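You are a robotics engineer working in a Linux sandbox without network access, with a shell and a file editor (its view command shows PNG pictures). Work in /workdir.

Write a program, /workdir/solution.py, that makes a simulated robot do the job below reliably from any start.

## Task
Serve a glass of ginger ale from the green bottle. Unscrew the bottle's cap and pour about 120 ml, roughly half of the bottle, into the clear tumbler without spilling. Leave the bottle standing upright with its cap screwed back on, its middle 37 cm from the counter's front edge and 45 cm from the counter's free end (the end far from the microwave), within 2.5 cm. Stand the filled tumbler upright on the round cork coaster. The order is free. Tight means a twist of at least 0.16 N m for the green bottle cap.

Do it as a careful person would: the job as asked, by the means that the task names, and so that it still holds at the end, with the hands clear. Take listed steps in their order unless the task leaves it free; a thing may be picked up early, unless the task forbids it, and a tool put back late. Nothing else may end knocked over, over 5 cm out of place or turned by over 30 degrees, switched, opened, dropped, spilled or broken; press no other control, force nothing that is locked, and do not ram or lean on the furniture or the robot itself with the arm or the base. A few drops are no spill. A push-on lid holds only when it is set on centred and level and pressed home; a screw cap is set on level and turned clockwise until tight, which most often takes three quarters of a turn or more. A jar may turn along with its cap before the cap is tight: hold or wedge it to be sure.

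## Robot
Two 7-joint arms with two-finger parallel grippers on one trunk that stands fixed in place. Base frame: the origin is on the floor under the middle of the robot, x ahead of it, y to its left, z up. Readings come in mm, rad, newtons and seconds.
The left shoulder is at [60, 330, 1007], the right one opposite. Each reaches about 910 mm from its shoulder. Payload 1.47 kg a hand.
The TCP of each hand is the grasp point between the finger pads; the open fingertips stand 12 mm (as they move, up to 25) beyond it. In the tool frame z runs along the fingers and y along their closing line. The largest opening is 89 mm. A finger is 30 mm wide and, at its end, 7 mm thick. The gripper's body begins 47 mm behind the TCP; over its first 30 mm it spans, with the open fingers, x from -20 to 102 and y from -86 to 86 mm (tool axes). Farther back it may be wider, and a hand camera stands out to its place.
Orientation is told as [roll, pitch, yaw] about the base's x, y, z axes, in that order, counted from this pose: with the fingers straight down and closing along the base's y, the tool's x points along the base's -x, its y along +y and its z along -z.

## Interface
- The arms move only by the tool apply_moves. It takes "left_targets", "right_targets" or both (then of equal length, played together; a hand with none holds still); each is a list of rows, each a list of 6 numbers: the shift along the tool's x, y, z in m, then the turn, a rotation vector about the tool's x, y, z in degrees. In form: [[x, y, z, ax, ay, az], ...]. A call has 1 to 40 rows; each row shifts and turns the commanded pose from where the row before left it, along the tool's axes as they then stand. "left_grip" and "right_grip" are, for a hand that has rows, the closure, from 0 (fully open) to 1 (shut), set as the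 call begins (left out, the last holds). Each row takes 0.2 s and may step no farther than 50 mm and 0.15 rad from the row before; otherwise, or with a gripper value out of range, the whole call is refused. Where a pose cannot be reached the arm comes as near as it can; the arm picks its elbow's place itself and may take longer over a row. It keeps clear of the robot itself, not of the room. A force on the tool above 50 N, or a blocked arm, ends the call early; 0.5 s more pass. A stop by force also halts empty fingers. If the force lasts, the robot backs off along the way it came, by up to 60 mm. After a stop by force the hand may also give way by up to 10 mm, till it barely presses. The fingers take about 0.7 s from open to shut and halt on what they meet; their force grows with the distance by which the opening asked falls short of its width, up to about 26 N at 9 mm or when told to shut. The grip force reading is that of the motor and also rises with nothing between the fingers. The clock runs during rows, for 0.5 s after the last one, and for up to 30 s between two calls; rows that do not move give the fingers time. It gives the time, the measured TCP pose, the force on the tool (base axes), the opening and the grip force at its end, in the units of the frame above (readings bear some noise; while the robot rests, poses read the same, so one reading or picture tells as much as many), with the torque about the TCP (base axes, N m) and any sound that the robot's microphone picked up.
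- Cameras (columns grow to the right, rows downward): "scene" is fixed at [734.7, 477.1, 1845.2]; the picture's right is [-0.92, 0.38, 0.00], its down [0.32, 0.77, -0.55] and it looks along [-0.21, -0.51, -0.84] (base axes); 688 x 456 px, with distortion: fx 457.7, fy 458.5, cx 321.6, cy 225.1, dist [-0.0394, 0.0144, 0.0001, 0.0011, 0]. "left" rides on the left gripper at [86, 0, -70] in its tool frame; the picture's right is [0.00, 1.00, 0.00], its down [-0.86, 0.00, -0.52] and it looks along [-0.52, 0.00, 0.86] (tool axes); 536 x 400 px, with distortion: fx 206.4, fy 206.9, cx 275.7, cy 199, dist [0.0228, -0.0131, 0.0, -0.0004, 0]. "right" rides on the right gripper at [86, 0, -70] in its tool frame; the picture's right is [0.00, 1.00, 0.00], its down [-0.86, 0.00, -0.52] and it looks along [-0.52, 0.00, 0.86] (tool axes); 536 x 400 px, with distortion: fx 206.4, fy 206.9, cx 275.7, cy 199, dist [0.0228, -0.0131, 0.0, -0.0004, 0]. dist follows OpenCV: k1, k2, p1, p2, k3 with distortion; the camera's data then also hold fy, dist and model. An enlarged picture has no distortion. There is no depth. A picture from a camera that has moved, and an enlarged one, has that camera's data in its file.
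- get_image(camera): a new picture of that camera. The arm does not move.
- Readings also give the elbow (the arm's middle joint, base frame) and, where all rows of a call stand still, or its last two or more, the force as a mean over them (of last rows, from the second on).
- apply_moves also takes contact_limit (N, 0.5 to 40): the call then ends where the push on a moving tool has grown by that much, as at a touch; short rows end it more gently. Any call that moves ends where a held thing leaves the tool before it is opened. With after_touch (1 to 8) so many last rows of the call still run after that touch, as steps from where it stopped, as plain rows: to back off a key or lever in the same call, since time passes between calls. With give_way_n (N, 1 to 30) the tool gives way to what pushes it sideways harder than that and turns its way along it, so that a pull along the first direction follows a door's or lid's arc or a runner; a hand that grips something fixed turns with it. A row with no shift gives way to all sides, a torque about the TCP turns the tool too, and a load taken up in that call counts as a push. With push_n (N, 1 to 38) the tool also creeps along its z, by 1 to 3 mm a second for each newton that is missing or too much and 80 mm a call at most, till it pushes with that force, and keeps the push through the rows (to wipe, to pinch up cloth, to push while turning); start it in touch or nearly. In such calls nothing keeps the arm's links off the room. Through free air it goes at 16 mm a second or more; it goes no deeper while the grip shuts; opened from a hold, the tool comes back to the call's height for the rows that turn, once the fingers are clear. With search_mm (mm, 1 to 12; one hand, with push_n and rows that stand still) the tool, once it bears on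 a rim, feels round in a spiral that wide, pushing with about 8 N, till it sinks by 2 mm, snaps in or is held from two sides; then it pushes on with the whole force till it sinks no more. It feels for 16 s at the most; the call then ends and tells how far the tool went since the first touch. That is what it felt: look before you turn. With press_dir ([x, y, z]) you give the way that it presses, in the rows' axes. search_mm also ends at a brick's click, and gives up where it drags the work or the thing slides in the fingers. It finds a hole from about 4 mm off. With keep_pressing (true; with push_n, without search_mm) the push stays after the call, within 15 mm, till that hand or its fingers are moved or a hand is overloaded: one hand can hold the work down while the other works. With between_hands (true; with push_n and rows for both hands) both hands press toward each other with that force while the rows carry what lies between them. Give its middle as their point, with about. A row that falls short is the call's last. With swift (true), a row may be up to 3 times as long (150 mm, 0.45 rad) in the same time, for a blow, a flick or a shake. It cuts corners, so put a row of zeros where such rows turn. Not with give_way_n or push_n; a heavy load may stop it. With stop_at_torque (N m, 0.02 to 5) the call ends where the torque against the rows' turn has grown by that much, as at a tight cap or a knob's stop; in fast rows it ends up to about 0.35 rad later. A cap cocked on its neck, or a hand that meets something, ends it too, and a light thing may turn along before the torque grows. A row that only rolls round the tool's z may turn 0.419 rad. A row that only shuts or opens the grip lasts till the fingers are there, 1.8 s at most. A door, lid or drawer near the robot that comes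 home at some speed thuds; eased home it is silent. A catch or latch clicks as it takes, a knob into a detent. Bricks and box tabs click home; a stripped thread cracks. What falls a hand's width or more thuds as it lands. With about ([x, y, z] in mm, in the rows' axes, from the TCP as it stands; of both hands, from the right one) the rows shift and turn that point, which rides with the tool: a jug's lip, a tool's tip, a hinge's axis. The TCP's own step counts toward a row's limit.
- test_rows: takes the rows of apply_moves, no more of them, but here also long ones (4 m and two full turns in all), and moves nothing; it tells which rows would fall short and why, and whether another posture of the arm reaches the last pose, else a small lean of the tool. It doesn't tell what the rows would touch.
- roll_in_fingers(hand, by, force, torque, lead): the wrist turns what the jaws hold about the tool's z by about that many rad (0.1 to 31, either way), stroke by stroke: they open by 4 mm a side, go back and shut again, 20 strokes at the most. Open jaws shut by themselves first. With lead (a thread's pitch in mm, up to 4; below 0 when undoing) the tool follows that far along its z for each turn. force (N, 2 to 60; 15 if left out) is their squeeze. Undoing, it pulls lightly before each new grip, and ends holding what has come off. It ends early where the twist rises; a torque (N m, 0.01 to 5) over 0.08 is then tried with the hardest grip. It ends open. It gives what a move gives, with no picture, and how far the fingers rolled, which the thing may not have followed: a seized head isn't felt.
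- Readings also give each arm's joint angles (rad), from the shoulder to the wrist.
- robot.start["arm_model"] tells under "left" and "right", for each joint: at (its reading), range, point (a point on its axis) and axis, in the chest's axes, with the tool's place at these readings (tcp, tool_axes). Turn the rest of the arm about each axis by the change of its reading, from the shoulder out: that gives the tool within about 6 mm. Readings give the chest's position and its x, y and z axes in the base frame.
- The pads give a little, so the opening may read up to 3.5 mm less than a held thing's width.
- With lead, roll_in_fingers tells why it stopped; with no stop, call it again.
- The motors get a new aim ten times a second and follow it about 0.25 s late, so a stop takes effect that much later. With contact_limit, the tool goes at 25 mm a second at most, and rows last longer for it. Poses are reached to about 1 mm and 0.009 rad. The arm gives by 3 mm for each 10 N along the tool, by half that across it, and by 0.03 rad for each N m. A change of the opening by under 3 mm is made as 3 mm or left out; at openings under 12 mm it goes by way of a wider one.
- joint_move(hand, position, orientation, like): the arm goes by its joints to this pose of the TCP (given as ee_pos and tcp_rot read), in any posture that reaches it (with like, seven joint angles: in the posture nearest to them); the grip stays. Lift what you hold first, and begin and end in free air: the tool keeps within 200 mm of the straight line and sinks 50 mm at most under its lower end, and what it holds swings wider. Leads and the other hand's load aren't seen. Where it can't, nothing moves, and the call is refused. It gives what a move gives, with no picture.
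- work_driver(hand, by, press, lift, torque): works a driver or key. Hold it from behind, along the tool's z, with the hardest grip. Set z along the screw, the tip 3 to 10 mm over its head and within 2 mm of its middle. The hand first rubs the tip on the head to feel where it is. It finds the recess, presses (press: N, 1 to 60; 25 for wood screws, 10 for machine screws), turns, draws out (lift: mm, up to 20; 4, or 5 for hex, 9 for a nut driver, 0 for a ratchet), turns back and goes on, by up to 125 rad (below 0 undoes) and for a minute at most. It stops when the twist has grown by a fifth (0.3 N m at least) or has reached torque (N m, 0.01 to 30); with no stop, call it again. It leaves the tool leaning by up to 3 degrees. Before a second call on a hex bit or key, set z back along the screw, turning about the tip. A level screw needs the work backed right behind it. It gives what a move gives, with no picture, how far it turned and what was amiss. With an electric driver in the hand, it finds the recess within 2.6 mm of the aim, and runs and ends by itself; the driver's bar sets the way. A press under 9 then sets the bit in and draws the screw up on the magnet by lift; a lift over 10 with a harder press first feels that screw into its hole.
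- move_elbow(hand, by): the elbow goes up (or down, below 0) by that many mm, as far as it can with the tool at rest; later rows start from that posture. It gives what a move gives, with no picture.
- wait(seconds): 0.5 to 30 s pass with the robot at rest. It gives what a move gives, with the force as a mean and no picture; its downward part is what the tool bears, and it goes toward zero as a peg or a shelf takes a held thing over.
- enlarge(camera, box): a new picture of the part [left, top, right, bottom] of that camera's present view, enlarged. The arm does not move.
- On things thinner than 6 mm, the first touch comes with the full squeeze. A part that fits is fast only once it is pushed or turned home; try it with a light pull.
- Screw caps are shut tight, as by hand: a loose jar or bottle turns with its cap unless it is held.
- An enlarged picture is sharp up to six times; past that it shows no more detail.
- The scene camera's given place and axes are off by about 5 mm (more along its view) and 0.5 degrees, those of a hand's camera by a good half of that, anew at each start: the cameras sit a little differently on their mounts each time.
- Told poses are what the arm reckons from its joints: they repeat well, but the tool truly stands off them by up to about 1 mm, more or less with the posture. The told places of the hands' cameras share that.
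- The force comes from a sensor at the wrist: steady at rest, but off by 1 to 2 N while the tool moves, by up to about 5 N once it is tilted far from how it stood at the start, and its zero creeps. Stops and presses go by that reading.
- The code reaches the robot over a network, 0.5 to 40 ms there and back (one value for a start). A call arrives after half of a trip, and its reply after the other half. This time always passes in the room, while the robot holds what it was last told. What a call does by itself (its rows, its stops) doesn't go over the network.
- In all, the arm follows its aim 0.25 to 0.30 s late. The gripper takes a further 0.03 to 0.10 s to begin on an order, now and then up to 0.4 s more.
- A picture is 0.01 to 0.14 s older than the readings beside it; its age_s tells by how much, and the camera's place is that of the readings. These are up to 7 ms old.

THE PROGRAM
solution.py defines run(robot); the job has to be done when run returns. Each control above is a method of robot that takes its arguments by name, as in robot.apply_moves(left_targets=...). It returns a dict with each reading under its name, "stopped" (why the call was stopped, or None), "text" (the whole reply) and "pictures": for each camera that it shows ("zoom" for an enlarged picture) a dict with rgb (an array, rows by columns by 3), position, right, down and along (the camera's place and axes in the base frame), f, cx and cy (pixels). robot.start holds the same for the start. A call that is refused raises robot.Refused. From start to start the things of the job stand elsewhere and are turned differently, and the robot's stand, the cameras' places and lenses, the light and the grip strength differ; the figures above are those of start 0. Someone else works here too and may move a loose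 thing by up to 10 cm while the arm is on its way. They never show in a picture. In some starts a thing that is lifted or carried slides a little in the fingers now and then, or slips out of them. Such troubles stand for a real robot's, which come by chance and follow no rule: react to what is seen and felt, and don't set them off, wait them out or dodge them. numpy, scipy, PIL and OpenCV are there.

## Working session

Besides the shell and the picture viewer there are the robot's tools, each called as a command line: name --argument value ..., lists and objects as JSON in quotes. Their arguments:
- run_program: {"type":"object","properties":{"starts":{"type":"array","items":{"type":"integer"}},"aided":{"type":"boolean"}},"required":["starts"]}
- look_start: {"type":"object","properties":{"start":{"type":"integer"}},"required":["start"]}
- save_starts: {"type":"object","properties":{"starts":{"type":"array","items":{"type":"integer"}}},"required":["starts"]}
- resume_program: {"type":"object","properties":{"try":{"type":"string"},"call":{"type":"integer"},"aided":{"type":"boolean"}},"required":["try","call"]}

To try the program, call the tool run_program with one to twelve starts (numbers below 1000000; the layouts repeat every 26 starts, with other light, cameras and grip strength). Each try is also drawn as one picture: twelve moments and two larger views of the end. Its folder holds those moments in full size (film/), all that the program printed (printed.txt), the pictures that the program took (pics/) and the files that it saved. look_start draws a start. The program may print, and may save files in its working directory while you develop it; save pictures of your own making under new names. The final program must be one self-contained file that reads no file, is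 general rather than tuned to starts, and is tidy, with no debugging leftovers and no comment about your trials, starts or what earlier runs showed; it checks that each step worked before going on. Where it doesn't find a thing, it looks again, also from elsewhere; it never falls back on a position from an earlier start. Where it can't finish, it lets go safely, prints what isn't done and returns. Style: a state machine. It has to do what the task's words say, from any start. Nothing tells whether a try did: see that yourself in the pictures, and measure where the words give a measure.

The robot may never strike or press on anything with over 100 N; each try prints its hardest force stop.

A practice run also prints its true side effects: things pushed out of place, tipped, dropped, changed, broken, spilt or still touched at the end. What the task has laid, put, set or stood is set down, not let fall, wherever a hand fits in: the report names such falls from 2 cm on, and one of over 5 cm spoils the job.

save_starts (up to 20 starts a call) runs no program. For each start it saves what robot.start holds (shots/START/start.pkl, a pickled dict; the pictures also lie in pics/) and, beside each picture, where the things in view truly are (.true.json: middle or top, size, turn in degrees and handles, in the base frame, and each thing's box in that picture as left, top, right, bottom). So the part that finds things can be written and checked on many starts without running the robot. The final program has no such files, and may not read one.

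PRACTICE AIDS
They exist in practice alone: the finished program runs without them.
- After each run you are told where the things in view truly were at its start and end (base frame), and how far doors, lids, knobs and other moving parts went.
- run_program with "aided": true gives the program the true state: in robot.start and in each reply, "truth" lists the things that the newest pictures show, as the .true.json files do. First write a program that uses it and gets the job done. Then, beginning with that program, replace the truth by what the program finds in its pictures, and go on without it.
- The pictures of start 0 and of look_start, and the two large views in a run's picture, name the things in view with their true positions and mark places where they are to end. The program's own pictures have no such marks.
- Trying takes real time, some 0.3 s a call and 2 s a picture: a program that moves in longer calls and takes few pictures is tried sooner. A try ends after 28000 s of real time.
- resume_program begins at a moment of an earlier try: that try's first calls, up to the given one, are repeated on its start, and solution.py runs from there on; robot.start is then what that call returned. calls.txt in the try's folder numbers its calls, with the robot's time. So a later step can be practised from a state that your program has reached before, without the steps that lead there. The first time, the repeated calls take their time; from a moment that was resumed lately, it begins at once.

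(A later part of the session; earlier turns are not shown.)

```bash
cd /workdir/dev; cat src/d_body.py; cat devlog.py; cat mk.sh mkres.py
```

```text
# ---------------------------------------------------------------------------- the robot

STILL = [0.0] * 6


class Body:
    """The robot's controls, in terms of poses in the base frame."""

    def __init__(self, robot):
        self.robot, self.now = robot, robot.start
        self.arms = {hand: Arm(self.now["arm_model"][hand], self.now["chest position"],
                               self.now["chest axes"]) for hand in HANDS}
        self.mounts = {camera: np.zeros(6) for camera in HANDS + ("scene",)}
        self.first_views = {camera: self.view(camera, self.now["pictures"][camera])
                            for camera in self.mounts}
        self.first_poses = {hand: self.pose(hand) for hand in HANDS}

    def call(self, control, **arguments):
        try:
            self.now = {**self.now, **getattr(self.robot, control)(**arguments)}
        except self.robot.Refused as refusal:
            raise Trouble(f"{control} was refused: {refusal}") from refusal
        return self.now

    def pose(self, hand):
        axes = Rotation.from_euler("xyz", self.now[hand + "_tcp_rot"]).as_matrix() @ FINGERS_DOWN
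        return np.array(self.now[hand + "_ee_pos"], float), axes

    def posture(self, hand):
        return np.array(self.now[hand + "_joint angles"], float)

    def width(self, hand):
        return self.now[hand + "_width"]

    def rows(self, hand, legs, step, swing):
        """The rows that take the tool past the ends of the legs."""
        (place, axes), rows = self.pose(hand), []
        for leg in legs:
            twist = turn_of(axes.T @ leg.axes)
            count = int(max(norm(leg.place - place) / step, norm(twist) / swing)) + 1
            for k in range(count):
                shift = (axes @ turn(twist * k / count)).T @ (leg.place - place) / count
                rows.append([*(shift / 1000).tolist(), *np.degrees(twist / count).tolist()])
            place, axes = leg.place, leg.axes
        return rows

    def play(self, hand, rows, **options):
        """Plays rows; tells why they were stopped, or None."""
        for k in range(0, len(rows), 40):
            if self.call("apply_moves", **{hand + "_targets": rows[k:k + 40]}, **options)["stopped"]:
                break
        return self.now["stopped"]

    def check_arrival(self, hand, leg):
        place, axes = self.pose(hand)
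        if norm(place - leg.place) > 6 or norm(turn_of(axes.T @ leg.axes)) > 0.06:
            raise Trouble(f"the {hand} hand has not arrived")

    def move(self, hand, legs, step=45.0, **options):
        """Moves the tool along the legs, and checks that it has arrived."""
        if self.play(hand, self.rows(hand, legs, step, 0.14), **options):
            raise Trouble(f"the {hand} hand was stopped on its way")
        self.check_arrival(hand, legs[-1])

    def move_both(self, legs):
        """Moves each hand along its leg, both at once."""
        rows = {hand: self.rows(hand, [leg], 48.0, 0.145) for hand, leg in legs.items()}
        count = max(map(len, rows.values()))
        self.call("apply_moves", **{hand + "_targets": (some + [STILL] * count)[:count]
                                    for hand, some in rows.items()})
        for hand, leg in legs.items():
            self.check_arrival(hand, leg)

    def shifted(self, hand, shift):
        place, axes = self.pose(hand)
        return Leg(place + shift, axes)

    def roll(self, hand, angle):
        """Rolls the tool about its own z."""
        count = int(abs(angle) / 0.41) + 1
        if self.play(hand, [[0.0] * 5 + [float(np.degrees(angle)) / count]] * count):
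            raise Trouble(f"the {hand} hand was stopped as it rolled")

    def grip(self, hand, width):
        self.play(hand, [STILL], **{hand + "_grip": float(1 - width / OPENING)})
        return self.width(hand)

    def go(self, hand, posture):
        """Takes the arm to a posture by its joints."""
        if np.abs(self.posture(hand) - posture).max() < 0.03:
            return
        (place,), (axes,), _, _ = self.arms[hand].forward(posture[None])
        with warnings.catch_warnings():
            warnings.simplefilter("ignore")
            angles = Rotation.from_matrix(axes @ FINGERS_DOWN).as_euler("xyz")
        self.call("joint_move", hand=hand, position=place.tolist(), orientation=angles.tolist(),
                  like=posture.tolist())
        if self.now["stopped"] or norm(self.pose(hand)[0] - place) > 10:
            raise Trouble(f"the {hand} arm has not reached its posture")

    def bears(self, hand):
        """The downward force on the resting tool."""
        return -self.call("wait", seconds=0.5)[hand + "_mean force"][2]

    def solids(self, camera):
        """Clouds of points on the parts of the robot that can hide things from a camera."""
        solids = []
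        for hand in HANDS:
            place, axes = self.pose(hand)
            boxes = hand_boxes(self.width(hand))
            for low, high in boxes[:-1] if hand == camera else boxes:
                points = box_points(np.minimum(low, high) - 1, np.maximum(low, high) + 1, 20.0)
                solids.append(place + points @ axes.T)
            if hand != camera:
                ball = unit(box_points((-1, -1, -1), (1, 1, 1), 0.9))
                middles = self.arms[hand].balls(self.posture(hand)[None])[0]
                solids += [middle + radius * ball
                           for middle, radius in zip(middles[:LINKS], BALL_RADII)]
        return solids

    def view(self, camera, picture):
        return View(camera, picture, self.mounts[camera], self.solids(camera))

    def look(self, camera):
        return self.view(camera, self.call("get_image", camera=camera)["pictures"][camera])

    def outlook(self, camera):
        """What a camera would take in now, without a new picture."""
        view = copy.copy(self.first_views[camera])
        if camera in HANDS:
            (old_place, old_axes), (place, axes) = self.first_poses[camera], self.pose(camera)
            view.told_place = place + axes @ old_axes.T @ (view.told_place - old_place)
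            view.told_axes = axes @ old_axes.T @ view.told_axes
        view.mask(self.solids(camera))
        return view

    def zoom(self, camera, points):
        """An enlarged picture of the part of a camera's view that holds the points."""
        view = self.outlook(camera)
        size = np.array(view.free.shape[::-1])
        pixels = view.project(points[view.rays(points)[:, 2] > 15])
        if not len(pixels):
            return self.look(camera)
        low, high = np.clip(pixels.min(0), 0, size), np.clip(pixels.max(0), 0, size)
        span = size * np.clip(((high - low) / size).max(), 1 / 6, 1)
        low = np.clip((low + high - span) / 2, 0, size - span)
        box = [int(v) for v in (*low, *(low + span))]
        return self.view(camera, self.call("enlarge", camera=camera, box=box)["pictures"]["zoom"])


# ---- dev logging
import pickle as _pk, traceback as _tb
np.set_printoptions(precision=2, suppress=True, linewidth=200)
_L = open('log.txt', 'w'); _N = [0]; _TR = {}; _T0 = time.time(); _pr = print
def print(*a):
    _pr(*a, file=_L); _L.flush()
def say(*a):
    print(*a); _pr(*a)
_call = Body.call
def _c(self, control, **kw):
    t = time.time(); _N[0] += 1
    self.now = {k: v for k, v in self.now.items() if 'mean force' not in k and k != 'truth'}
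    brief = {k: (len(v) if k.endswith('targets') else (np.round(v, 2).tolist() if isinstance(v, (list, float)) else v)) for k, v in kw.items() if k not in ('position', 'orientation')}
    try: r = _call(self, control, **kw)
    except Trouble as e:
        print('#%d' % _N[0], control, brief, 'REFUSED', e); raise
    hs = [h for h in HANDS if h+'_targets' in kw or kw.get('hand') == h] or (list(HANDS) if control == 'wait' else [])
    extra = [l for l in r['text'].split('\n') if not l.startswith(('left_', 'right_', 'chest', 'clock', 'truth')) and l.strip() and 'picture' not in l[:40]]
    print('#%d t=%.1f (%.0fs)' % (_N[0], r['clock'], time.time()-t), control, brief, *['| %s p%s w%.1f F%s T%s q%s' % (h[0], r[h+'_ee_pos'], r[h+'_width'], r.get(h+'_mean force', r[h+'_ft_force']), r[h+'_ft_torque'], np.round(r[h+'_joint angles'], 2).tolist()) for h in hs], 'STOP %s' % r['stopped'] if r['stopped'] else '', [e[:260] for e in extra] if extra and control not in ('enlarge', 'get_image') else '')
    for th in r.get('truth') or []:
        if any(w in th['name'] for w in ('green', 'tumbler', 'coaster')) and 'centre' in th:
            c = np.array(th['centre'])
            if th['name'] not in _TR or norm(c-_TR[th['name']]) > 1.2: print('      truth', th['name'], c, {k: v for k, v in th.items() if k not in ('name', 'centre', 'box', 'size', 'turn')} or '')
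            _TR[th['name']] = c
    return r
Body.call = _c
_view = Body.view
def _v(self, camera, picture):
    v = _view(self, camera, picture)
    d = {k: x for k, x in picture.items() if k != 'rgb'}
    _pk.dump(dict(camera=camera, picture=d, png=cv2.imencode('.jpg', v.rgb[:, :, ::-1], [1, 97])[1], mount=v.mount.copy(), clear=cv2.imencode('.png', np.clip(v.free/8, 0, 255).astype(np.uint8))[1], truth=dict(_TR), state={k: x for k, x in self.now.items() if k not in ('pictures', 'text')}), open('v%03d_%s.pkl' % (_N[0], camera), 'wb'))
    return v
Body.view = _v
_ft = find_thing
def find_thing(name, views, *a):
    r = _ft(name, views, *a); print('      find', name, len(views), [(f.round(1).tolist(), round(float(s), 2)) for f, s in r]); return r
_ns = neck_shift
def neck_shift(*a):
    r = _ns(*a); print('      neck_shift', r); return r
_ll = liquid_level
def liquid_level(*a):
    r = _ll(*a); print('      level', r); return r
_gw = Gauge.weigh
def _w(self, c, n):
    _gw(self, c, n); print('      weigh tilt %.1f N %.2f poured %.1f V0 %.1f full_at %.1f' % (self.tilt, n, self.poured, self.mean(self.first), self.full_at()))
Gauge.weigh = _w
_on = Job.over_neck
def _o(self, *a):
    global best_offset
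    bo = best_offset
    def spy(*x):
        r = bo(*x); print('      neck', r[0], round(float(r[1]), 2)); return r
    best_offset = spy
    try: r = _on(self, *a)
    finally: best_offset = bo
    print('      neck at', r[0]); return r
Job.over_neck = _o
_rg = Job.regrip
def _r(self, hand):
    print('  -- regrip'); _rg(self, hand)
Job.regrip = _r
def _wrap(n):
    f = getattr(Job, n)
    def g(self):
        print('=====', n)
        def plain(v):
            if isinstance(v, World): return ('W', {k: x for k, x in vars(v).items()})
            if isinstance(v, Gauge): return ('U', dict(vars(v)))
            if isinstance(v, Hold): return ('H', [plain(x) for x in v])
            if isinstance(v, Grip): return ('G', tuple(v))
            if isinstance(v, types.SimpleNamespace): return ('S', {k: plain(x) for k, x in vars(v).items()})
            if isinstance(v, dict): return ('D', {k: plain(x) for k, x in v.items()})
            if isinstance(v, tuple): return ('T', [plain(x) for x in v])
            return ('V', v)
        if n in ('hold', 'uncap', 'pour', 'put_back', 'recap', 'transfer'):
            _pk.dump((n, {k: plain(v) for k, v in vars(self).items() if k not in ('body', 'planner')}, self.body.mounts, {c: (v.rgb.shape, v.focal, v.middle, v.dist, v.told_place, v.told_axes) for c, v in self.body.first_views.items()}, self.body.first_poses), open('job%03d.pkl' % _N[0], 'wb'))
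        try: r = f(self)
        except Trouble as e:
            print('  !! #%d' % _N[0], n, 'TROUBLE', e); raise
        if n == 'decide': print('   errand', self.errand, '\n   serving', self.serving)
        if n == 'survey': print('   corner', self.world.corner, self.body.mounts)
        if n == 'pour': say('poured %.1f level %s V0 %.1f' % (self.gauge.poured, self.gauge.level, self.gauge.mean(self.gauge.first)))
        if n in STOP_AFTER: return None
        return r
    g.__name__ = n; setattr(Job, n, g)
STOP_AFTER = ()
for _n in ('survey', 'decide', 'transfer', 'hold', 'uncap', 'pour', 'put_back', 'recap', 'inspect', 'recover', 'give_up'): _wrap(_n)
RESUME = None
def restore(robot):
    import base64, zlib
    snap, st, call = _pk.loads(zlib.decompress(base64.b85decode(RESUME))); _N[0] = call
    n, state, mounts = _pk.loads(snap)[:3]
    st['pictures'] = {c: {**p, 'rgb': np.zeros(p['rgb'], np.uint8)} for c, p in st['pictures'].items()}
    j = Job(types.SimpleNamespace(start=st)); j.body.robot = robot
    j.body.now = {**st, **robot.start}
    for c in mounts: j.body.mounts[c][:] = mounts[c]
    def back(p):
        k, v = p
        if k == 'W':
            w = World.__new__(World); vars(w).update(v); return w
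        if k == 'U':
            w = Gauge(); vars(w).update(v); return w
        if k == 'H': return Hold(*[back(x) for x in v])
        if k == 'G': return Grip(*v)
        if k == 'S': return types.SimpleNamespace(**{a: back(x) for a, x in v.items()})
        if k == 'D': return {a: back(x) for a, x in v.items()}
        if k == 'T': return tuple(back(x) for x in v)
        return v
    vars(j).update({k: back(v) for k, v in state.items()})
    j.body.call('wait', seconds=0.5)
    return j, n
def experiment(j, n):
    j.survey = getattr(j, n); j.run()
def run(robot):
    if RESUME: j, n = restore(robot)
    else:
        j = Job(robot)
        _pk.dump({**robot.start, 'pictures': {c: {**p, 'rgb': p['rgb'].shape} for c, p in robot.start['pictures'].items()}}, open('start.pkl', 'wb'))
    try: experiment(j, n) if RESUME else j.run()
    except Exception: say(_tb.format_exc()[-900:])
    _pr('end t=%.0f real=%.0f calls=%d setbacks=%d' % (j.body.now['clock'], time.time()-_T0, _N[0], j.setbacks), list(j.left_undone()))
#!/bin/bash
cat "$@" > /workdir/solution.py; python3 -m py_compile /workdir/solution.py && echo ok
#!/usr/bin/env python3
# mkres.py run call [extra.py ...]: dev build that resumes from a job snapshot
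import sys,pickle,base64,zlib,glob,re,subprocess,numpy as np,os
run,call=sys.argv[1],int(sys.argv[2])
d='/workdir/runs/'+run
snap=open(d+'/job%03d.pkl'%call,'rb').read()
s=int(re.search(r'start(\d+)',run)[1])
if os.path.exists(d+'/start.pkl'): st=pickle.load(open(d+'/start.pkl','rb'))
else:
    st=pickle.load(open('/workdir/shots/%d/start.pkl'%s,'rb'))
    st['pictures']={c:{**p,'rgb':p['rgb'].shape} for c,p in st['pictures'].items()}
blob=base64.b85encode(zlib.compress(pickle.dumps((snap,st,call)))).decode()
open('/tmp/res.py','w').write('\nRESUME = %r\n'%blob)
subprocess.run(['./mk.sh']+sorted(glob.glob('src/*.py'))+['devlog.py','/tmp/res.py']+sys.argv[3:])
```

```bash
cd /workdir/dev; sed -n 1,300p src/e_job.py
```

```text
# ---------------------------------------------------------------------------- the job

THINGS = ("bottle", "coaster", "tumbler")
EXTENTS = {**SIZES, "coaster": (COASTER_R, COASTER_H)}
Hold = collections.namedtuple("Hold", "name grip tare")

# Where the left hand looks at the counter from (place, yaw, pitch); the right one mirrors it.
LOOKOUTS = [((400, 260, 1220), -90, 90), ((480, 220, 1190), 0, 90), ((600, 240, 1180), 0, 48)]

MOVED_MM, PLACED_MM = 15.0, 13.0
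ROW_S, LAG_S = 0.2, 0.25
MOST_SETBACKS, MOST_STEPS = 14, 120


def hull(name, foot, reach):
    """Points round the space that a thing takes up within reach of this foot."""
    radius, height = EXTENTS[name]
    ring = foot + circle(radius + reach, 16)
    return np.vstack([ring, ring + height * UP])


def worth(view, name, foot):
    """How good a view is for looking at a thing."""
    return view.shows(hull(name, foot, 0)) - norm(view.place - foot) / 3000


def sleeve(foot, radius, *heights):
    return foot + np.vstack([circle(radius, 8) + h * UP for h in heights])


class Job:
    """The state machine.  Each state is a method that returns the next state, or None at the end.

    survey -> decide -> transfer -> decide
                     -> hold -> uncap -> pour -> put_back -> recap -> decide
                     -> inspect -> the end
    A step that fails raises Trouble, which leads to recover and from there to decide.
    """

    def __init__(self, robot):
        self.body = Body(robot)
        self.planner = Planner(self.body.arms)
        self.gauge = Gauge()
        self.world = None
        self.lookout = 0            # at which of the lookouts the hands are, during a search
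        self.held = {}              # the Hold of each hand that has the bottle or the tumbler
        self.cap_off = False        # the cap is in the capper's fingers
        self.cap_tight = True
        self.served = False
        self.slid = np.zeros(2)     # how far the bottle's mouth lies off its place in the holder
        self.site = None            # where the tumbler is to be filled
        self.errand = None          # name, target and way of the next thing to carry
        self.serving = None         # where the bottle is opened, and how it is poured
        self.setbacks = 0

    def run(self):
        state, steps = self.survey, 0
        while state:
            steps += 1
            try:
                state = state()
            except Trouble as trouble:
                print(f"{state.__name__}: {trouble}")
                self.setbacks += 1
                if state == self.give_up:
                    break
                state = self.put_back if state == self.pour else self.recover
            if state and (self.setbacks > MOST_SETBACKS or steps > MOST_STEPS):
                state = self.give_up
        for line in self.left_undone():
            print("Not done:", line)

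    def left_undone(self):
        if not self.served:
            yield f"the pour ({self.gauge.poured:.0f} ml are in the tumbler)"
        if not self.cap_tight:
            yield "the cap is not tight on the bottle"
        if not self.world or not self.in_place("bottle"):
            yield "the bottle is not at its place"
        if not self.world or not self.in_place("tumbler"):
            yield "the tumbler is not on the coaster"

    def home(self, name):
        """Where a thing is to end."""
        return self.world.goal if name == "bottle" else self.world.feet["coaster"] + COASTER_H * UP

    def in_place(self, name):
        return norm(self.world.feet[name] - self.home(name)) < PLACED_MM

    # ------------------------------------------------------------------------ looking

    def sight(self, name, camera, near, reach):
        """Where a thing stands, if an enlarged picture shows it within reach of near."""
        view = self.body.zoom(camera, hull(name, near, reach))
        low, high = near[:2] - reach, near[:2] + reach + 1
        foot, score = find_thing(name, [view], low, high, near[2], not self.cap_off)[0]
        if score >= 1 and name == "tumbler" and self.world:
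            z = self.world.top + COASTER_H * (norm((foot - self.world.feet["coaster"])[:2]) < 45)
            if abs(z - foot[2]) > 1:
                foot, score = find_thing(name, [view], foot[:2] - 20, foot[:2] + 20, z)[0]
        return foot if score >= 1 else None

    def cameras_on(self, name, near):
        """The cameras that have a thing's place in view, the best first."""
        rated = [(worth(self.body.outlook(camera), name, near), camera) for camera in self.body.mounts]
        return [camera for rating, camera in sorted(rated, reverse=True) if rating > 0.2]

    def glance(self, name, camera):
        """Where a thing shows, or None.  It must not show far from where it was."""
        was = self.world.feet[name]
        for reach in (25, 120):
            foot = self.sight(name, camera, was, reach)
            if foot is not None and norm(foot - was) > MOVED_MM:
                self.world.feet[name] = foot
                raise Trouble(f"the {name} has moved by {norm(foot - was):.0f} mm")
            if foot is not None:
                return foot
        return None

    def confirm(self, name, camera):
        """Finds a thing where it was, and notes its place anew."""
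        foot = self.glance(name, camera)
        if foot is None:
            raise Trouble(f"the {name} does not show where it stood")
        self.world.feet[name] = foot
        return foot

    def look_round(self, name):
        """Makes sure, before a thing is carried, that the others have not been moved."""
        for other in THINGS:
            if other != name:
                for camera in self.cameras_on(other, self.world.feet[other])[:1]:
                    self.glance(other, camera)

    def find_again(self, name):
        """Looks for a thing near its last place, and then all over the counter."""
        for reach in (25, 120):
            for camera in self.cameras_on(name, self.world.feet[name])[:2]:
                foot = self.sight(name, camera, self.world.feet[name], reach)
                if foot is not None:
                    return foot
        return self.search(name, self.tour(), self.world.corner)

    def go_to_lookout(self, number):
        """Takes both hands from one lookout to another, by way of those between."""
        while self.lookout != number:
            self.lookout += 1 if number > self.lookout else -1
            place, yaw, pitch = LOOKOUTS[self.lookout]
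            self.body.move_both({hand: Leg(np.multiply(place, (1, SIDE[hand], 1)),
                                           aim(SIDE[hand] * yaw, pitch)) for hand in HANDS})

    def tour(self):
        """Pictures of the counter from each lookout with each hand, in that order."""
        views, self.lookout = [], 0
        for hand in HANDS:
            self.rise(hand)
            self.body.go(hand, self.planner.posture(hand, *LOOKOUTS[0]))
        for number in range(len(LOOKOUTS)):
            self.go_to_lookout(number)
            views += [self.body.look(hand) for hand in HANDS]
        return views

    def search(self, name, views, corner):
        """Finds a thing anywhere on the counter, in views that begin with those of a tour.

        What does not show plainly in them is sought in enlarged pictures, from the best lookouts.
        """
        low, high = corner[:2] + 15, np.array([corner[0] + COUNTER_DEPTH - 20, 620.0])
        found = find_thing(name, views, low, high, corner[2], not self.cap_off)
        if name != "tumbler" and found[0][1] >= 1:
            return found[0][0]
        patches = plan_grid(np.maximum(low, (0, -600)) + 100, high - (150, 0), 200, corner[2])
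        guesses = [(foot, 25) for foot, _ in found]
        guesses += [(spot, 110) for spot in patches.reshape(-1, 3).astype(float)]
        for near, reach in guesses:
            ratings = [worth(view, name, near) for view in views[:2 * len(LOOKOUTS)]]
            for k in np.argsort(ratings)[:-3:-1]:
                self.go_to_lookout(k // 2)
                foot = self.sight(name, views[k].camera, near, reach)
                if foot is not None:
                    return foot
        raise Trouble(f"the {name} is not to be found")

    def look_at_mouth(self):
        """Sees how the open bottle lies in the holder."""
        body = self.body
        view, (place, axes) = body.look(HOLDER), body.pose(HOLDER)
        upright = aim(0.0, BODY_GRIP.pitch) @ axes.T
        view.told_place = upright @ (view.told_place - place)
        view.told_axes = upright @ view.told_axes
        shift, score = neck_shift(view, -BODY_GRIP.height * UP)
        if score < 0.3 or abs(shift[0]) > 18 or abs(shift[2]) > 28:
            raise Trouble("the bottle has shifted in the fingers")
        self.slid = shift[::2]

    # ------------------------------------------------------------------------ handling

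    def rise(self, hand):
        """Takes a hand up into free air."""
        top = self.world.top if self.world else COUNTER_HEIGHT
        short = top + FREE_H - self.body.pose(hand)[0][2]
        if short > 10:
            self.body.move(hand, [self.body.shifted(hand, short * UP)])

    def park(self, hand):
        self.rise(hand)
        self.body.go(hand, self.planner.parked[hand])

    def swing_in(self, hand, posture):
        """Takes the working arm to a posture, with the other one out of its way."""
        self.park(OTHER[hand])
        if not self.planner.swing_cost(self.world, hand, self.body.posture(hand), posture) < 5:
            self.park(hand)
        self.body.go(hand, posture)

    def take(self, name, way):
        """Reaches for a thing, looking at it on the way, and grips it."""
        body, hand = self.body, way.hand
        self.swing_in(hand, way.posture)
        foot = self.confirm(name, hand)
        body.move(hand, reach_legs(self.world, name, foot, way.grip, way.first)[1:2])
        foot = self.confirm(name, hand)
        if way.grip == BODY_GRIP and self.gauge.level is None and not self.gauge.poured:
            self.gauge.see(liquid_level(body.zoom(hand, sleeve(foot, 32, 80, 140)), foot))
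        self.held[hand] = Hold(name, way.grip, 0.0)
        body.move(hand, reach_legs(self.world, name, foot, way.grip, way.first)[2:], 10.0,
                  contact_limit=4.0)
        self.glance(name, hand)
        self.close(hand)

    def close(self, hand):
        self.held[hand] = self.held[hand]._replace(tare=self.body.bears(hand))
        self.body.grip(hand, 0.0)
        self.check_hold(hand)

    def holds(self, hand):
        return abs(self.body.width(hand) - self.held[hand].grip.width) < 4

    def check_hold(self, hand):
        if not self.holds(hand):
            raise Trouble(f"the {self.held[hand].name} is not in the {hand} hand as it should be")

    def hangs(self, hand):
        """Whether the hand, and not the counter, bears the thing's weight."""
        name, _, tare = self.held[hand]
        return self.body.bears(hand) - tare > self.gauge.weight(name) / 2

    def guard(self, hand):
        """The change of force that tells that a carried thing has sunk or met something."""
        return float(np.clip(0.8 * self.gauge.weight(self.held[hand].name), 1.4, 1.8))

    def carry(self, hand, legs):
        """Carries a thing along the legs.  Where it has slipped down, it is gripped anew."""
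        body, legs, halts, aloft = self.body, list(legs), 0, self.hangs(hand)
        while legs:
            start = body.pose(hand)[0]
            stopped = body.play(hand, body.rows(hand, legs[:1], 10.0, 0.1),
                                contact_limit=self.guard(hand) if aloft else 9.0)
            self.check_hold(hand)
            if not stopped:
                body.check_arrival(hand, legs[0])
            aloft = self.hangs(hand)
            if not aloft:
                halts += 2
                self.regrip(hand)
                place, axes = body.pose(hand)
                legs.insert(0, Leg(at(place, legs[0].place[2]), axes))
            elif stopped:
                halts += norm(body.pose(hand)[0] - start) < 8
            else:
                del legs[0]
            if halts > 6:
                raise Trouble(f"the {self.held[hand].name} keeps slipping or meets something")

    def set_down(self, hand, foot):
        """Lowers what a hand holds till it stands at the foot."""
        body, (name, grip, _) = self.body, self.held[hand]
        leg = Leg(foot + (grip.height - 8) * UP, body.pose(hand)[1])
        for _ in range(2):
            stopped = body.play(hand, body.rows(hand, [leg], 3.5, 0.1), contact_limit=3.5)
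            self.world.feet[name] = at(body.pose(hand)[0], foot[2])
            if not self.hangs(hand):
                return
        if not stopped:
            raise Trouble(f"the {name} has not touched down")

    def stand(self, hand):
        """Sets a thing down close by where it stands flat: not on the coaster's edge."""
        body, name = self.body, self.held[hand].name
        (place, axes), coaster = body.pose(hand), self.world.feet["coaster"]
        away, clear = (place - coaster) * (1, 1, 0), COASTER_R + SIZES[name][0]
        if name == "tumbler" and norm(away) < 45:
            foot = self.home(name)
        else:
            foot = coaster + unit(away) * max(norm(away), clear)
        if norm((foot - place)[:2]) > 5:
            body.move(hand, [Leg(at(spot, place[2] + 12), axes) for spot in (place, foot)], 8.0)
        self.set_down(hand, foot)
```

```bash
cd /workdir/dev; sed -n 300,600p src/e_job.py
```

```text
        self.set_down(hand, foot)

    def regrip(self, hand):
        """Stands the held thing down, lets it settle, and grips it at the right height again."""
        body, (name, grip, _) = self.body, self.held[hand]
        self.stand(hand)
        if body.grip(hand, min(grip.width + 20, OPENING)) < grip.width + 6:
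            raise Trouble(f"the {hand} hand has not opened")
        seen = self.glance(name, hand)
        foot = self.world.feet[name] = self.world.feet[name] if seen is None else seen
        body.move(hand, [Leg(foot + grip.height * UP, body.pose(hand)[1])], 5.0, contact_limit=4.0)
        self.close(hand)

    def let_go(self, hand):
        """Opens a hand and draws it back from the thing."""
        body = self.body
        body.grip(hand, OPENING)
        del self.held[hand]
        body.move(hand, [body.shifted(hand, -STANDOFF * body.pose(hand)[1][:, 2])], 30.0)

    def tip(self, tilts, pause=0.0, raised=0.0, **options):
        """After a pause, tilts the bottle past these angles with its lip over the tumbler."""
        body, tumbler = self.body, self.world.feet["tumbler"] + raised * UP
        legs = [pour_leg(tumbler, self.serving.yaw, tilt, self.slid) for tilt in tilts]
        rows = body.rows(HOLDER, legs, 28.0, 0.145)
        stopped = body.play(HOLDER, [STILL] * max(round(pause / ROW_S), 0) + rows, **options)
        axis = body.pose(HOLDER)[1] @ aim(0.0, BODY_GRIP.pitch).T @ UP
        end = body.now["clock"] - LAG_S
        self.gauge.turn(end - ROW_S * len(rows), end, np.degrees(np.arccos(min(axis[2], 1.0))))
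        self.check_hold(HOLDER)
        if stopped:
            raise Trouble("the bottle has sunk or met something while it was tilted")
        body.check_arrival(HOLDER, legs[-1])

    def right_bottle(self):
        """Turns a tilted bottle upright, high enough to clear the counter even if it has slid."""
        if HOLDER in self.held and self.holds(HOLDER) and self.gauge.tilt > 3:
            self.tip([tilt for tilt in (60, 45, 22, 0) if tilt < self.gauge.tilt], raised=35.0)

    def over_neck(self, outline, side):
        """Brings the capper over the bottle's neck, and finds the neck's middle.

        Two pictures, half a turn apart, cancel what is amiss with the camera's mount.
        """
        body, foot, found = self.body, self.world.feet["bottle"], []
        yaw = bearing(foot - body.arms[CAPPER].shoulder) + 90 * side
        body.move(CAPPER, [cap_leg(foot, h, yaw) for h in (FREE_H + 10, CAP_LOOK_H)],
                  **({} if self.cap_off else {CAPPER + "_grip": 1 - CAP_OPENING / OPENING}))
        for k in range(2):
            if k:
                body.roll(CAPPER, side * np.pi)
            view = body.zoom(CAPPER, sleeve(foot, 28, 125, 200))
            shift, score = best_offset(edge_score([view], "glow", outline, foot), 10, 0.1)
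            if score < 0.18:
                raise Trouble("the bottle's neck does not show")
            found.append(foot + shift)
        return np.mean(found, 0), yaw - 180 * side

    def check_cap(self):
        if abs(self.body.width(CAPPER) - 2 * CAP_R) > 3:
            raise Trouble("the cap is not between the fingers")

    def cap_gap(self):
        """How much higher the capper stands than where it grips a tight cap."""
        return self.body.pose(CAPPER)[0][2] - self.world.top - CAP_GRIP_H

    def make_safe(self):
        """Stands down what the hands hold, and takes them into free air."""
        body = self.body
        if not self.cap_off and CAPPER not in self.held and body.width(CAPPER) < OPENING - 5:
            body.grip(CAPPER, CAP_OPENING)
            self.rise(CAPPER)
            body.grip(CAPPER, OPENING)
        elif self.cap_off:
            self.rise(CAPPER)
        self.right_bottle()
        for hand in list(self.held):
            if self.holds(hand):
                self.stand(hand)
            self.let_go(hand)
        for hand in HANDS:
            self.rise(hand)

    # ------------------------------------------------------------------------ states

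    def survey(self):
        """Finds the counter's corner, the clutter and the things."""
        views = self.tour() + list(self.body.first_views.values())
        if self.setbacks:
            views.append(self.body.look("scene"))
        top = calibrate(views, self.body.mounts)
        grid, agreement = bare_top(views, top)
        corner = find_corner(views, grid, agreement)
        feet = {name: self.search(name, views, corner) for name in THINGS}
        self.world = World(corner, find_clutter(views, grid, agreement, corner), feet)
        return self.decide

    def send(self, name, target):
        """Plans to carry a thing to the target, if need be by way of another spot."""
        limits = ((HOLDER,), [BODY_GRIP] if name == "bottle" else None) if self.cap_off else ()
        way = self.planner.transfer(self.world, name, target, *limits)
        if way:
            self.errand = (name, target, way)
            return True
        spots = self.world.free_spots(name, (480, -200), (720, 300), 80)
        foot = self.world.feet[name]
        spots = spots[(norm(spots - foot) > 90) & (norm(spots - target) > 90)]
        for spot in spots[np.argsort(norm(spots - foot) + norm(spots - target))[:6]]:
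            if self.planner.transfer(self.world.supposing(**{name: spot}), name, target, *limits):
                way = self.planner.transfer(self.world, name, spot, *limits)
                if way:
                    self.errand = (name, spot, way)
                    return True
        return False

    def decide(self):
        """Chooses the next step from how things stand."""
        world = self.world
        if self.served and self.cap_tight:
            astray = [name for name in ("tumbler", "bottle") if not self.in_place(name)]
            if not astray:
                return self.inspect
            if any(self.send(name, self.home(name)) for name in astray):
                return self.transfer
            raise Trouble(f"there is no way to move the {astray[0]}")
        if not self.served and (self.site is None
                                or norm(self.site - world.feet["tumbler"]) > MOVED_MM):
            self.site = next((site for site in self.planner.sites(world)
                              if norm(site - world.feet["tumbler"]) <= MOVED_MM
                              or self.send("tumbler", site)), None)
            if self.site is None:
                raise Trouble("there is no place to fill the tumbler at")
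            if norm(self.site - world.feet["tumbler"]) > MOVED_MM:
                return self.transfer
        self.serving = self.planner.serving(world)
        if not self.serving:
            self.site = None
            raise Trouble("there is no way to open the bottle and pour")
        if norm(self.serving.station - world.feet["bottle"]) < 1:
            return self.hold
        if not self.send("bottle", self.serving.station):
            raise Trouble("there is no way to fetch the bottle")
        return self.transfer

    def transfer(self):
        """Carries a thing low over the counter and stands it at its target."""
        name, target, way = self.errand
        hand = way.hand
        self.take(name, way)
        self.look_round(name)
        stops = [(self.world.feet[name], way.first), (way.via, (way.first + way.last) / 2),
                 (target, way.last)]
        self.carry(hand, carry_legs(name, way.grip, stops)[:-1])
        if target[2] > self.world.top + 1:
            self.confirm("coaster", hand)
            target = self.home(name)
            self.carry(hand, carry_legs(name, way.grip, [(target, way.last)])[:1])
        self.set_down(hand, target)
        self.let_go(hand)
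        self.confirm(name, hand)
        self.rise(hand)
        return self.decide

    def hold(self):
        """The holder grips the bottle where it is to be opened."""
        self.take("bottle", self.serving)
        self.serving.station = at(self.body.pose(HOLDER)[0], self.world.top)
        return self.uncap if not self.cap_off else self.recap if self.served else self.pour

    def uncap(self):
        """The capper unscrews the cap and keeps it."""
        body = self.body
        foot, yaw = self.over_neck(disc_outline(CAP_R - 0.3, CAP_TOP), 1)
        body.move(CAPPER, [cap_leg(foot, CAP_LOOK_H - 10, yaw)])
        body.move(CAPPER, [cap_leg(foot, CAP_GRIP_H, yaw)], 5.0, contact_limit=5.0)
        body.grip(CAPPER, 0.0)
        self.check_cap()
        self.cap_tight = False
        body.call("roll_in_fingers", hand=CAPPER, by=-24.0, force=40.0, lead=-THREAD_PITCH)
        if "come off" not in (body.now["stopped"] or ""):
            raise Trouble("the cap has not come off")
        body.move(CAPPER, [body.shifted(CAPPER, 15 * UP)], 5.0, contact_limit=5.0)
        self.cap_off = True
        self.park(CAPPER)
        self.check_cap()
        return self.recap if self.served else self.pour

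    def pour(self):
        """Takes the open bottle to the tumbler and pours, tilting it by steps."""
        body, plan, gauge = self.body, self.serving, self.gauge
        self.look_round("bottle")
        self.carry(HOLDER, carry_legs("bottle", BODY_GRIP, [(plan.station, plan.first)])[:1]
                   + [pour_leg(self.world.feet["tumbler"], plan.yaw, 0)])
        self.confirm("tumbler", HOLDER)
        self.look_at_mouth()
        self.tip([22, 45], contact_limit=self.guard(HOLDER))
        self.glance("tumbler", HOLDER)
        self.look_at_mouth()
        self.tip([55])
        while not self.served:
            if gauge.tilt > HOLDS[-1, 0] - 2:
                raise Trouble("the bottle has run dry")
            self.tip([max(gauge.next_tilt(), gauge.tilt + 1)])
            for _ in range(3):
                if gauge.full_at() < body.now["clock"] + 1.3:
                    break
                weight = body.bears(HOLDER)
                gauge.weigh(body.now["clock"] - 0.5, weight)
            self.served = gauge.full_at() < body.now["clock"] + 1.3
        self.tip([60, 45], pause=gauge.full_at() - body.now["clock"] - LAG_S)
        self.tip([22, 0], contact_limit=2.5)
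        return self.put_back

    def put_back(self):
        """Stands the open bottle where it was opened."""
        plan = self.serving
        self.check_hold(HOLDER)
        self.right_bottle()
        place, axes = self.body.pose(HOLDER)
        if norm(place - plan.station - BODY_GRIP.height * UP) > 5:
            over, _ = carry_legs("bottle", BODY_GRIP, [(plan.station, plan.first)])
            self.carry(HOLDER, [Leg(at(place, over.place[2]), axes), over])
            self.regrip(HOLDER)
        return self.recap if self.served else self.recover

    def recap(self):
        """The capper feels the cap onto the neck and screws it tight; the holder lets go."""
        body = self.body
        self.check_cap()
        foot, yaw = self.over_neck(ring_outline, -1)
        body.move(CAPPER, [cap_leg(foot, CAP_LOOK_H - 10, yaw)])
        body.move(CAPPER, [cap_leg(foot, CAP_GRIP_H + 17, yaw)], 5.0, contact_limit=5.0)
        body.play(CAPPER, [STILL] * 2, push_n=8.0, search_mm=4.0)
        self.check_cap()
        if self.cap_gap() > 9:
            raise Trouble("the cap has not gone over the neck")
        self.cap_off = False
        body.play(CAPPER, [[0.0] * 5 + [15.0]] * 10, push_n=5.0)
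        body.call("roll_in_fingers", hand=CAPPER, by=20.0, force=40.0, lead=THREAD_PITCH,
                  torque=2 * TIGHT_NM)
        if "torque asked" not in (body.now["stopped"] or "") or self.cap_gap() > 3:
            raise Trouble("the cap has not screwed home")
        self.cap_tight = True
        body.grip(CAPPER, CAP_OPENING)
        self.rise(CAPPER)
        body.grip(CAPPER, OPENING)
        self.park(CAPPER)
        self.let_go(HOLDER)
        self.confirm("bottle", HOLDER)
        self.rise(HOLDER)
        return self.decide

    def inspect(self):
        """With the hands clear, looks at everything once more."""
        for hand in HANDS:
            self.park(hand)
        for name in THINGS:
            self.world.feet[name] = self.find_again(name)
        return None if self.in_place("bottle") and self.in_place("tumbler") else self.decide

    def recover(self):
        """After a setback: lets go safely and looks where everything is."""
        if not self.world:
            return self.survey
        self.make_safe()
        for name in THINGS:
            self.world.feet[name] = self.find_again(name)
        return self.decide

    def give_up(self):
        """Lets go of everything; a cap that is still in hand is laid on the counter."""
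        body = self.body
        self.make_safe()
        if self.cap_off:
            self.park(HOLDER)
            self.park(CAPPER)
            *legs, last = self.planner.cap_rest(self.world)
            body.move(CAPPER, legs)
            body.play(CAPPER, body.rows(CAPPER, [last], 3.5, 0.1), contact_limit=3.0)
            body.grip(CAPPER, CAP_OPENING)
            self.rise(CAPPER)


def run(robot):
    Job(robot).run()
```

```bash
cd /workdir/runs; ls | tail -20; grep -h "roll_in_fingers" 015_start9/log.txt | cut -c1-900; grep -h "blocked" 015_*/log.txt | cut -c1-700 | head -3; grep -h "left_grip': 1.0" 015_*/log.txt | grep -o "w[0-9.]* F" | sort | uniq -c
```

```text
013_start5
013_start6
013_start7
013_start8
013_start9
014_start0
014_start4
014_start5
015_start1
015_start10
015_start11
015_start12
015_start13
015_start14
015_start2
015_start3
015_start6
015_start7
015_start8
015_start9
#84 t=202.3 (160s) roll_in_fingers {'hand': 'left', 'by': -24.0, 'force': 40.0, 'lead': -3.0} | l p[461.6, 31.0, 1099.9] w30.0 F[0.2, 0.3, -0.4] T[-0.05, 0.03, 0.0] q[0.42, 0.09, 0.24, 1.55, -0.03, 1.51, 2.63] STOP it has come off its thread and is still held ['fingers rolled: -13.631', 'strokes: 6', 'stopped: it has come off its thread and is still held']
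#138 t=330.4 (157s) roll_in_fingers {'hand': 'left', 'by': 20.0, 'force': 40.0, 'lead': 3.0, 'torque': 0.32} | l p[463.5, 32.3, 1091.8] w45.2 F[0.07, 0.38, -0.57] T[-0.07, 0.0, -0.01] q[0.53, 0.1, 0.12, 1.56, -0.02, 1.5, -0.82] STOP the twist at the wrist rose to the torque asked for ['fingers rolled: 9.774', 'strokes: 6', 'stopped: the twist at the wrist rose to the torque asked for']
#166 t=422.9 (178s) roll_in_fingers {'hand': 'left', 'by': -24.0, 'force': 40.0, 'lead': -3.0} | l p[463.5, 35.4, 1101.0] w30.0 F[0.3, 0.1, -0.7] T[-0.02, 0.06, -0.01] q[0.42, 0.1, 0.22, 1.54, -0.03, 1.52, 2.65] STOP it has come off its thread and is still held ['fingers rolled: -13.631', 'strokes: 6', 'stopped: it has come off its thread and is still held']
#178 t=510.7 (125s) roll_in_fingers {'hand': 'left', 'by': 20.0, 'force': 40.0, 'lead': 3.0, 'torque': 0.32} | l p[464.3, 33.7, 1091.3] w45.2 F[-0.13, 0.38, -0.71] T[-0.06, -0.01, -0.01] q[0.52, 0.08, 0.12, 1.59, -0.01, 1.47, -0.88] STOP the twist at the wrist rose to the torque asked for ['fingers rolled: 9.774', 'strokes: 6', 'stopped: the twist at the wrist rose to the torque asked for']
#57 t=116.0 (4s) apply_moves {'right_targets': 11, 'contact_limit': 3.5} | r p[459.4, 119.6, 1009.4] w51.1 F[-0.4, 0.2, -2.7] T[-0.06, 0.08, -0.11] q[2.51, -1.47, -1.43, 2.3, 0.7, -0.26, -2.13] STOP stopped in row 4 (right hand): the arm was blocked (forearm on something outside); the commanded pose is now the measured one ["right joints allow a turn about the tool's z of: [6.109, -3.316]", 'the right forearm leant on something, up to 57 N', 'hardest press of base, trunk or arm so far: 56 N', 'stops so far: 1', 'stopped in row 4 (right hand): the arm was blocked (forearm on something outside); the commanded pose is now the measured one']
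#59 t=118.3 (4s) apply_moves {'right_targets': 10, 'contact_limit': 3.5} | r p[460.2, 119.7, 1008.1] w51.1 F[-0.4, 0.2, -2.7] T[-0.07, 0.09, -0.12] q[2.51, -1.47, -1.43, 2.3, 0.69, -0.26, -2.13] STOP stopped in row 4 (right hand): the arm was blocked (forearm on something outside); the commanded pose is now the measured one ["right joints allow a turn about the tool's z of: [6.109, -3.316]", 'the right forearm leant on something, up to 54 N', 'hardest press of base, trunk or arm so far: 56 N', 'stops so far: 2', 'stopped in row 4 (right hand): the arm was blocked (forearm on something outside); the commanded pose is now the measured one']
      1 w29.6 F
      7 w30.0 F
      1 w30.1 F
      4 w30.4 F
      1 w79.2 F
```

```bash
cd /workdir/dev; cat load.py t_plan.py ev.py lg.sh vs.py; grep -h "leaves\|left the\|slipped" /workdir/runs/015_*/log.txt | cut -c1-500 | head
```

```text
import glob,pickle,json,os,sys,numpy as np
def build(parts):
    src=''.join(open(f).read() for f in sorted(glob.glob('/workdir/dev/src/*.py')) if os.path.basename(f)[0] in parts)
    open('/tmp/built.py','w').write(src); g={'__name__':'built'}; exec(compile(src,'/tmp/built.py','exec'),g); return {k:v for k,v in g.items() if not k.startswith('__')}
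np.set_printoptions(precision=2,suppress=True,linewidth=170)
def truth(s):
    T={}
    for c in ['scene','left','right']:
        for t in json.load(open(f'/workdir/shots/{s%26}/pics/000_{c}.true.json'))['things']: T.setdefault(t['name'],t)
    c=T['counter top']['top']
    return dict(bottle=np.array(T['green bottle']['centre'][:2]),tumbler=np.array(T['tumbler']['centre'][:2]),coaster=np.array(T['coaster']['centre'][:2]),corner=np.array([c[0]-355,c[1]-670]))
import cv2
def logged(G,run,n):
    f=glob.glob('/workdir/runs/%s/v%03d*.pkl'%(run,n))[0]; d=pickle.load(open(f,'rb'))
    v=G['View'](d['camera'],{**d['picture'],'rgb':cv2.imdecode(d['png'],1)[:,:,::-1]},d['mount'])
    v.old_clear=cv2.imdecode(d['clear'],0); v.truth=d['truth']; v.state=d['state']; return v
import types
_B={}
def masked(G,run,n):
    v=logged(G,run,n); s=v.state
    if 'arm_model' not in s: s={**pickle.load(open('/workdir/shots/0/start.pkl','rb')),**s}
    b=G['Body'].__new__(G['Body']); b.now=s
    b.arms={h:G['Arm'](s['arm_model'][h],s['chest position'],s['chest axes']) for h in G['HANDS']}
    v.mask(b.solids(v.camera)); v.body=b; return v
def finds(name,pat='0*'):
    import re
    for f in sorted(glob.glob('/workdir/runs/%s/log.txt'%pat)):
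        n=0; run=f.split('/')[-2]
        for l in open(f):
            m=re.match(r'#(\d+)',l)
            if m: n=int(m[1])
            if l.strip().startswith('find %s 1 '%name): yield run,n,eval(l.strip().split(' ',3)[3])
from load import *
globals().update(build('abc'))
def things(s):
    T={}
    for k in (s%26,s%26+26):
      for c in ['scene','left','right']:
        f=f'/workdir/shots/{k}/pics/000_{c}.true.json'
        if os.path.exists(f):
          for t in json.load(open(f))['things']: T.setdefault(t['name'],t)
    return T
def setup(s):
    st=pickle.load(open(f'../shots/{s}/start.pkl','rb')); T=truth(s)
    arms={h:Arm(st['arm_model'][h],st['chest position'],st['chest axes']) for h in HANDS}
    grid=plan_grid(SURVEY_LOW,SURVEY_HIGH,MAP_STEP,925.); cl=grid[...,1]>620
    cl&=grid[...,0]>T['corner'][0]
    for k,t in things(s).items():
        if 'centre' in t and t['centre'][2]>925 and not any(w in k for w in ['green','tumbler','coaster']): cl|=norm(grid[...,:2]-t['centre'][:2])<27
    w=World(at(T['corner'],925),cl,{k:at(T[k],925) for k in ['bottle','tumbler','coaster']})
    return Planner(arms),w
def show(p): return None if p is None else {k:(np.round(v,1).tolist() if k!='hand' and k!='grip' else (v if k=='hand' else (v.height,v.pitch))) for k,v in vars(p).items() if k not in('via','posture')}
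def sh(p): return None if p is None else '%s %s yaw %d->%d cost %.1f'%(p.hand,p.grip[:2],p.first,getattr(p,'last',getattr(p,'yaw',0)),p.cost)
if __name__=='__main__':
  for s in [int(a) for a in sys.argv[1:]] or range(26):
    P,w=setup(s); t=time.time()
    on=w.feet['coaster']+COASTER_H*UP
    site=P.sites(w)[0]; print(s,{k:v[:2].tolist() for k,v in w.feet.items()},'site',site)
    if norm(site-w.feet['tumbler'])>1: print('   tumbler',sh(P.transfer(w,'tumbler',site))); w=w.supposing(tumbler=site)
    sv=P.serving(w)
    if sv is None: print('   !!!! no serving'); continue
    if norm(sv.station-w.feet['bottle'])>5: print('   fetch',sh(P.transfer(w,'bottle',sv.station)))
    w=w.supposing(bottle=sv.station); sv=P.serving(w)
    print('   serve',sh(sv),sv.station,sv.posture,norm(sv.station-w.feet['bottle']))
    if norm(site-on)>1: print('   tumbler',sh(P.transfer(w,'tumbler',on))); w=w.supposing(tumbler=on)
    print('   place',sh(P.transfer(w,'bottle',w.goal)),round(time.time()-t,1))
#!/usr/bin/env python3
# ev.py NNN: events of a batch
import sys,glob,re
for d in sorted(glob.glob('/workdir/runs/%s_start*'%sys.argv[1]),key=lambda s:int(s.split('start')[1])):
    try: L=open(d+'/log.txt').read().split('\n')
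    except FileNotFoundError: continue
    out=[]; n=0; stops=0
    for l in L:
        m=re.match(r'#(\d+)',l)
        if m:
            n=int(m[1])
            if re.search(r"contact_limit': (1\.|2\.)",l) and 'STOP' in l: out.append('s%d'%n)
        if l.startswith('====='):
            if l[6:]!='decide': out.append(l[6:].upper()[:5])
        elif '!!' in l: out.append('['+l.strip()[3:].replace('TROUBLE ','')+']')
        elif '-- regrip' in l: out.append('rg%d'%n)
        elif l.startswith('poured'): out.append(l.replace(' level',' lv'))
    print(d.split('_')[-1],' '.join(out))
#!/bin/bash
# compact log: lg.sh run from to
python3 - "$@" <<'P'
import sys,re
a=int(sys.argv[2]) if len(sys.argv)>2 else 0; b=int(sys.argv[3]) if len(sys.argv)>3 else 9999; n=0
for l in open('/workdir/runs/'+sys.argv[1]+'/log.txt'):
    m=re.match(r'#(\d+)',l)
    if m: n=int(m[1])
    if not a<=n<=b: continue
    l=re.sub(r"\"(left|right) joints allow[^\"]*(\"|$),? ?","",l); l=re.sub(r"; the commanded pose now[^[]*","",l); l=l.replace(" []","")
    l=re.sub(r"'(left|right)_targets'",'n',l); l=re.sub(r", 'like': \[[^]]*\]","",l); l=re.sub(r" q\[[^]]*\]","",l); l=l.replace('apply_moves ','').replace("'","").replace(', ',',')
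    l=re.sub(r"\{yaw: ([-\d.]+),tilt: ([\d.]+),foot_top_z: (\[.*\])\}",r"yaw \1 tilt \2 \3",l); l=re.sub(r",box: \[.*\]","",l); l=re.sub(r' +',' ',l)
    if l.startswith((' errand',' serving',' 2.',' -')) : continue
    print(l.rstrip()[:330])
P
#!/usr/bin/env python3
# vs.py cols run:num ...  -> contact sheet of logged views
import sys,glob,pickle,cv2,numpy as np
cols=int(sys.argv[1]); ims=[]; run=None
for a in sys.argv[2:]:
    if ':' in a: run,a=a.split(':')
    for f in sorted(glob.glob('/workdir/runs/%s/v%03d*.pkl'%(run,int(a)))):
        d=pickle.load(open(f,'rb')); im=cv2.imdecode(d['png'],1)
        W=1600//cols if cols>2 else 800
        im=cv2.resize(im,(W,W*3//4),interpolation=cv2.INTER_AREA)
        cv2.putText(im,run+' '+f.split('/')[-1][:-4],(5,18),0,0.55,(0,0,255),2); ims.append(im)
while len(ims)%cols: ims.append(np.zeros_like(ims[0]))
cv2.imwrite('/workdir/my/a.png',np.vstack([np.hstack(ims[i:i+cols]) for i in range(0,len(ims),cols)]))
#85 t=213.9 (10s) joint_move {'hand': 'left', 'like': [0.27, -0.41, -0.58, 1.63, -0.23, 1.86, 0.19]} | l p[448.5, 342.9, 1205.5] w0.0 F[-1.2, 4.4, 1.5] T[-0.42, -0.16, -0.01] q[0.19, -0.21, -0.18, 1.56, -0.04, 1.78, 1.35] STOP stopped (left hand): the held thing left the tool; the commanded pose is now the measured one ['heard: thud', 'hardest press of base, trunk or arm so far: 56 N', 'stops so far: 2', 'stopped (left hand): the held thing left the tool; the commanded pose is now the measured o
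#127 t=268.9 (13s) apply_moves {'left_targets': 19} | l p[479.4, 263.7, 1173.5] w0.0 F[0.1, 0.1, -0.4] T[-0.02, 0.01, -0.01] q[0.67, -0.14, -0.45, 1.58, -0.06, 1.68, -1.08] STOP stopped in row 14 (left hand): the held thing left the tool; the commanded pose is now the measured one ["left joints allow a turn about the tool's z of: [1.92, -4.189]", 'heard: thud', 'stopped in row 14 (left hand): the held thing left the tool; the commanded pose is now the measured one']
```

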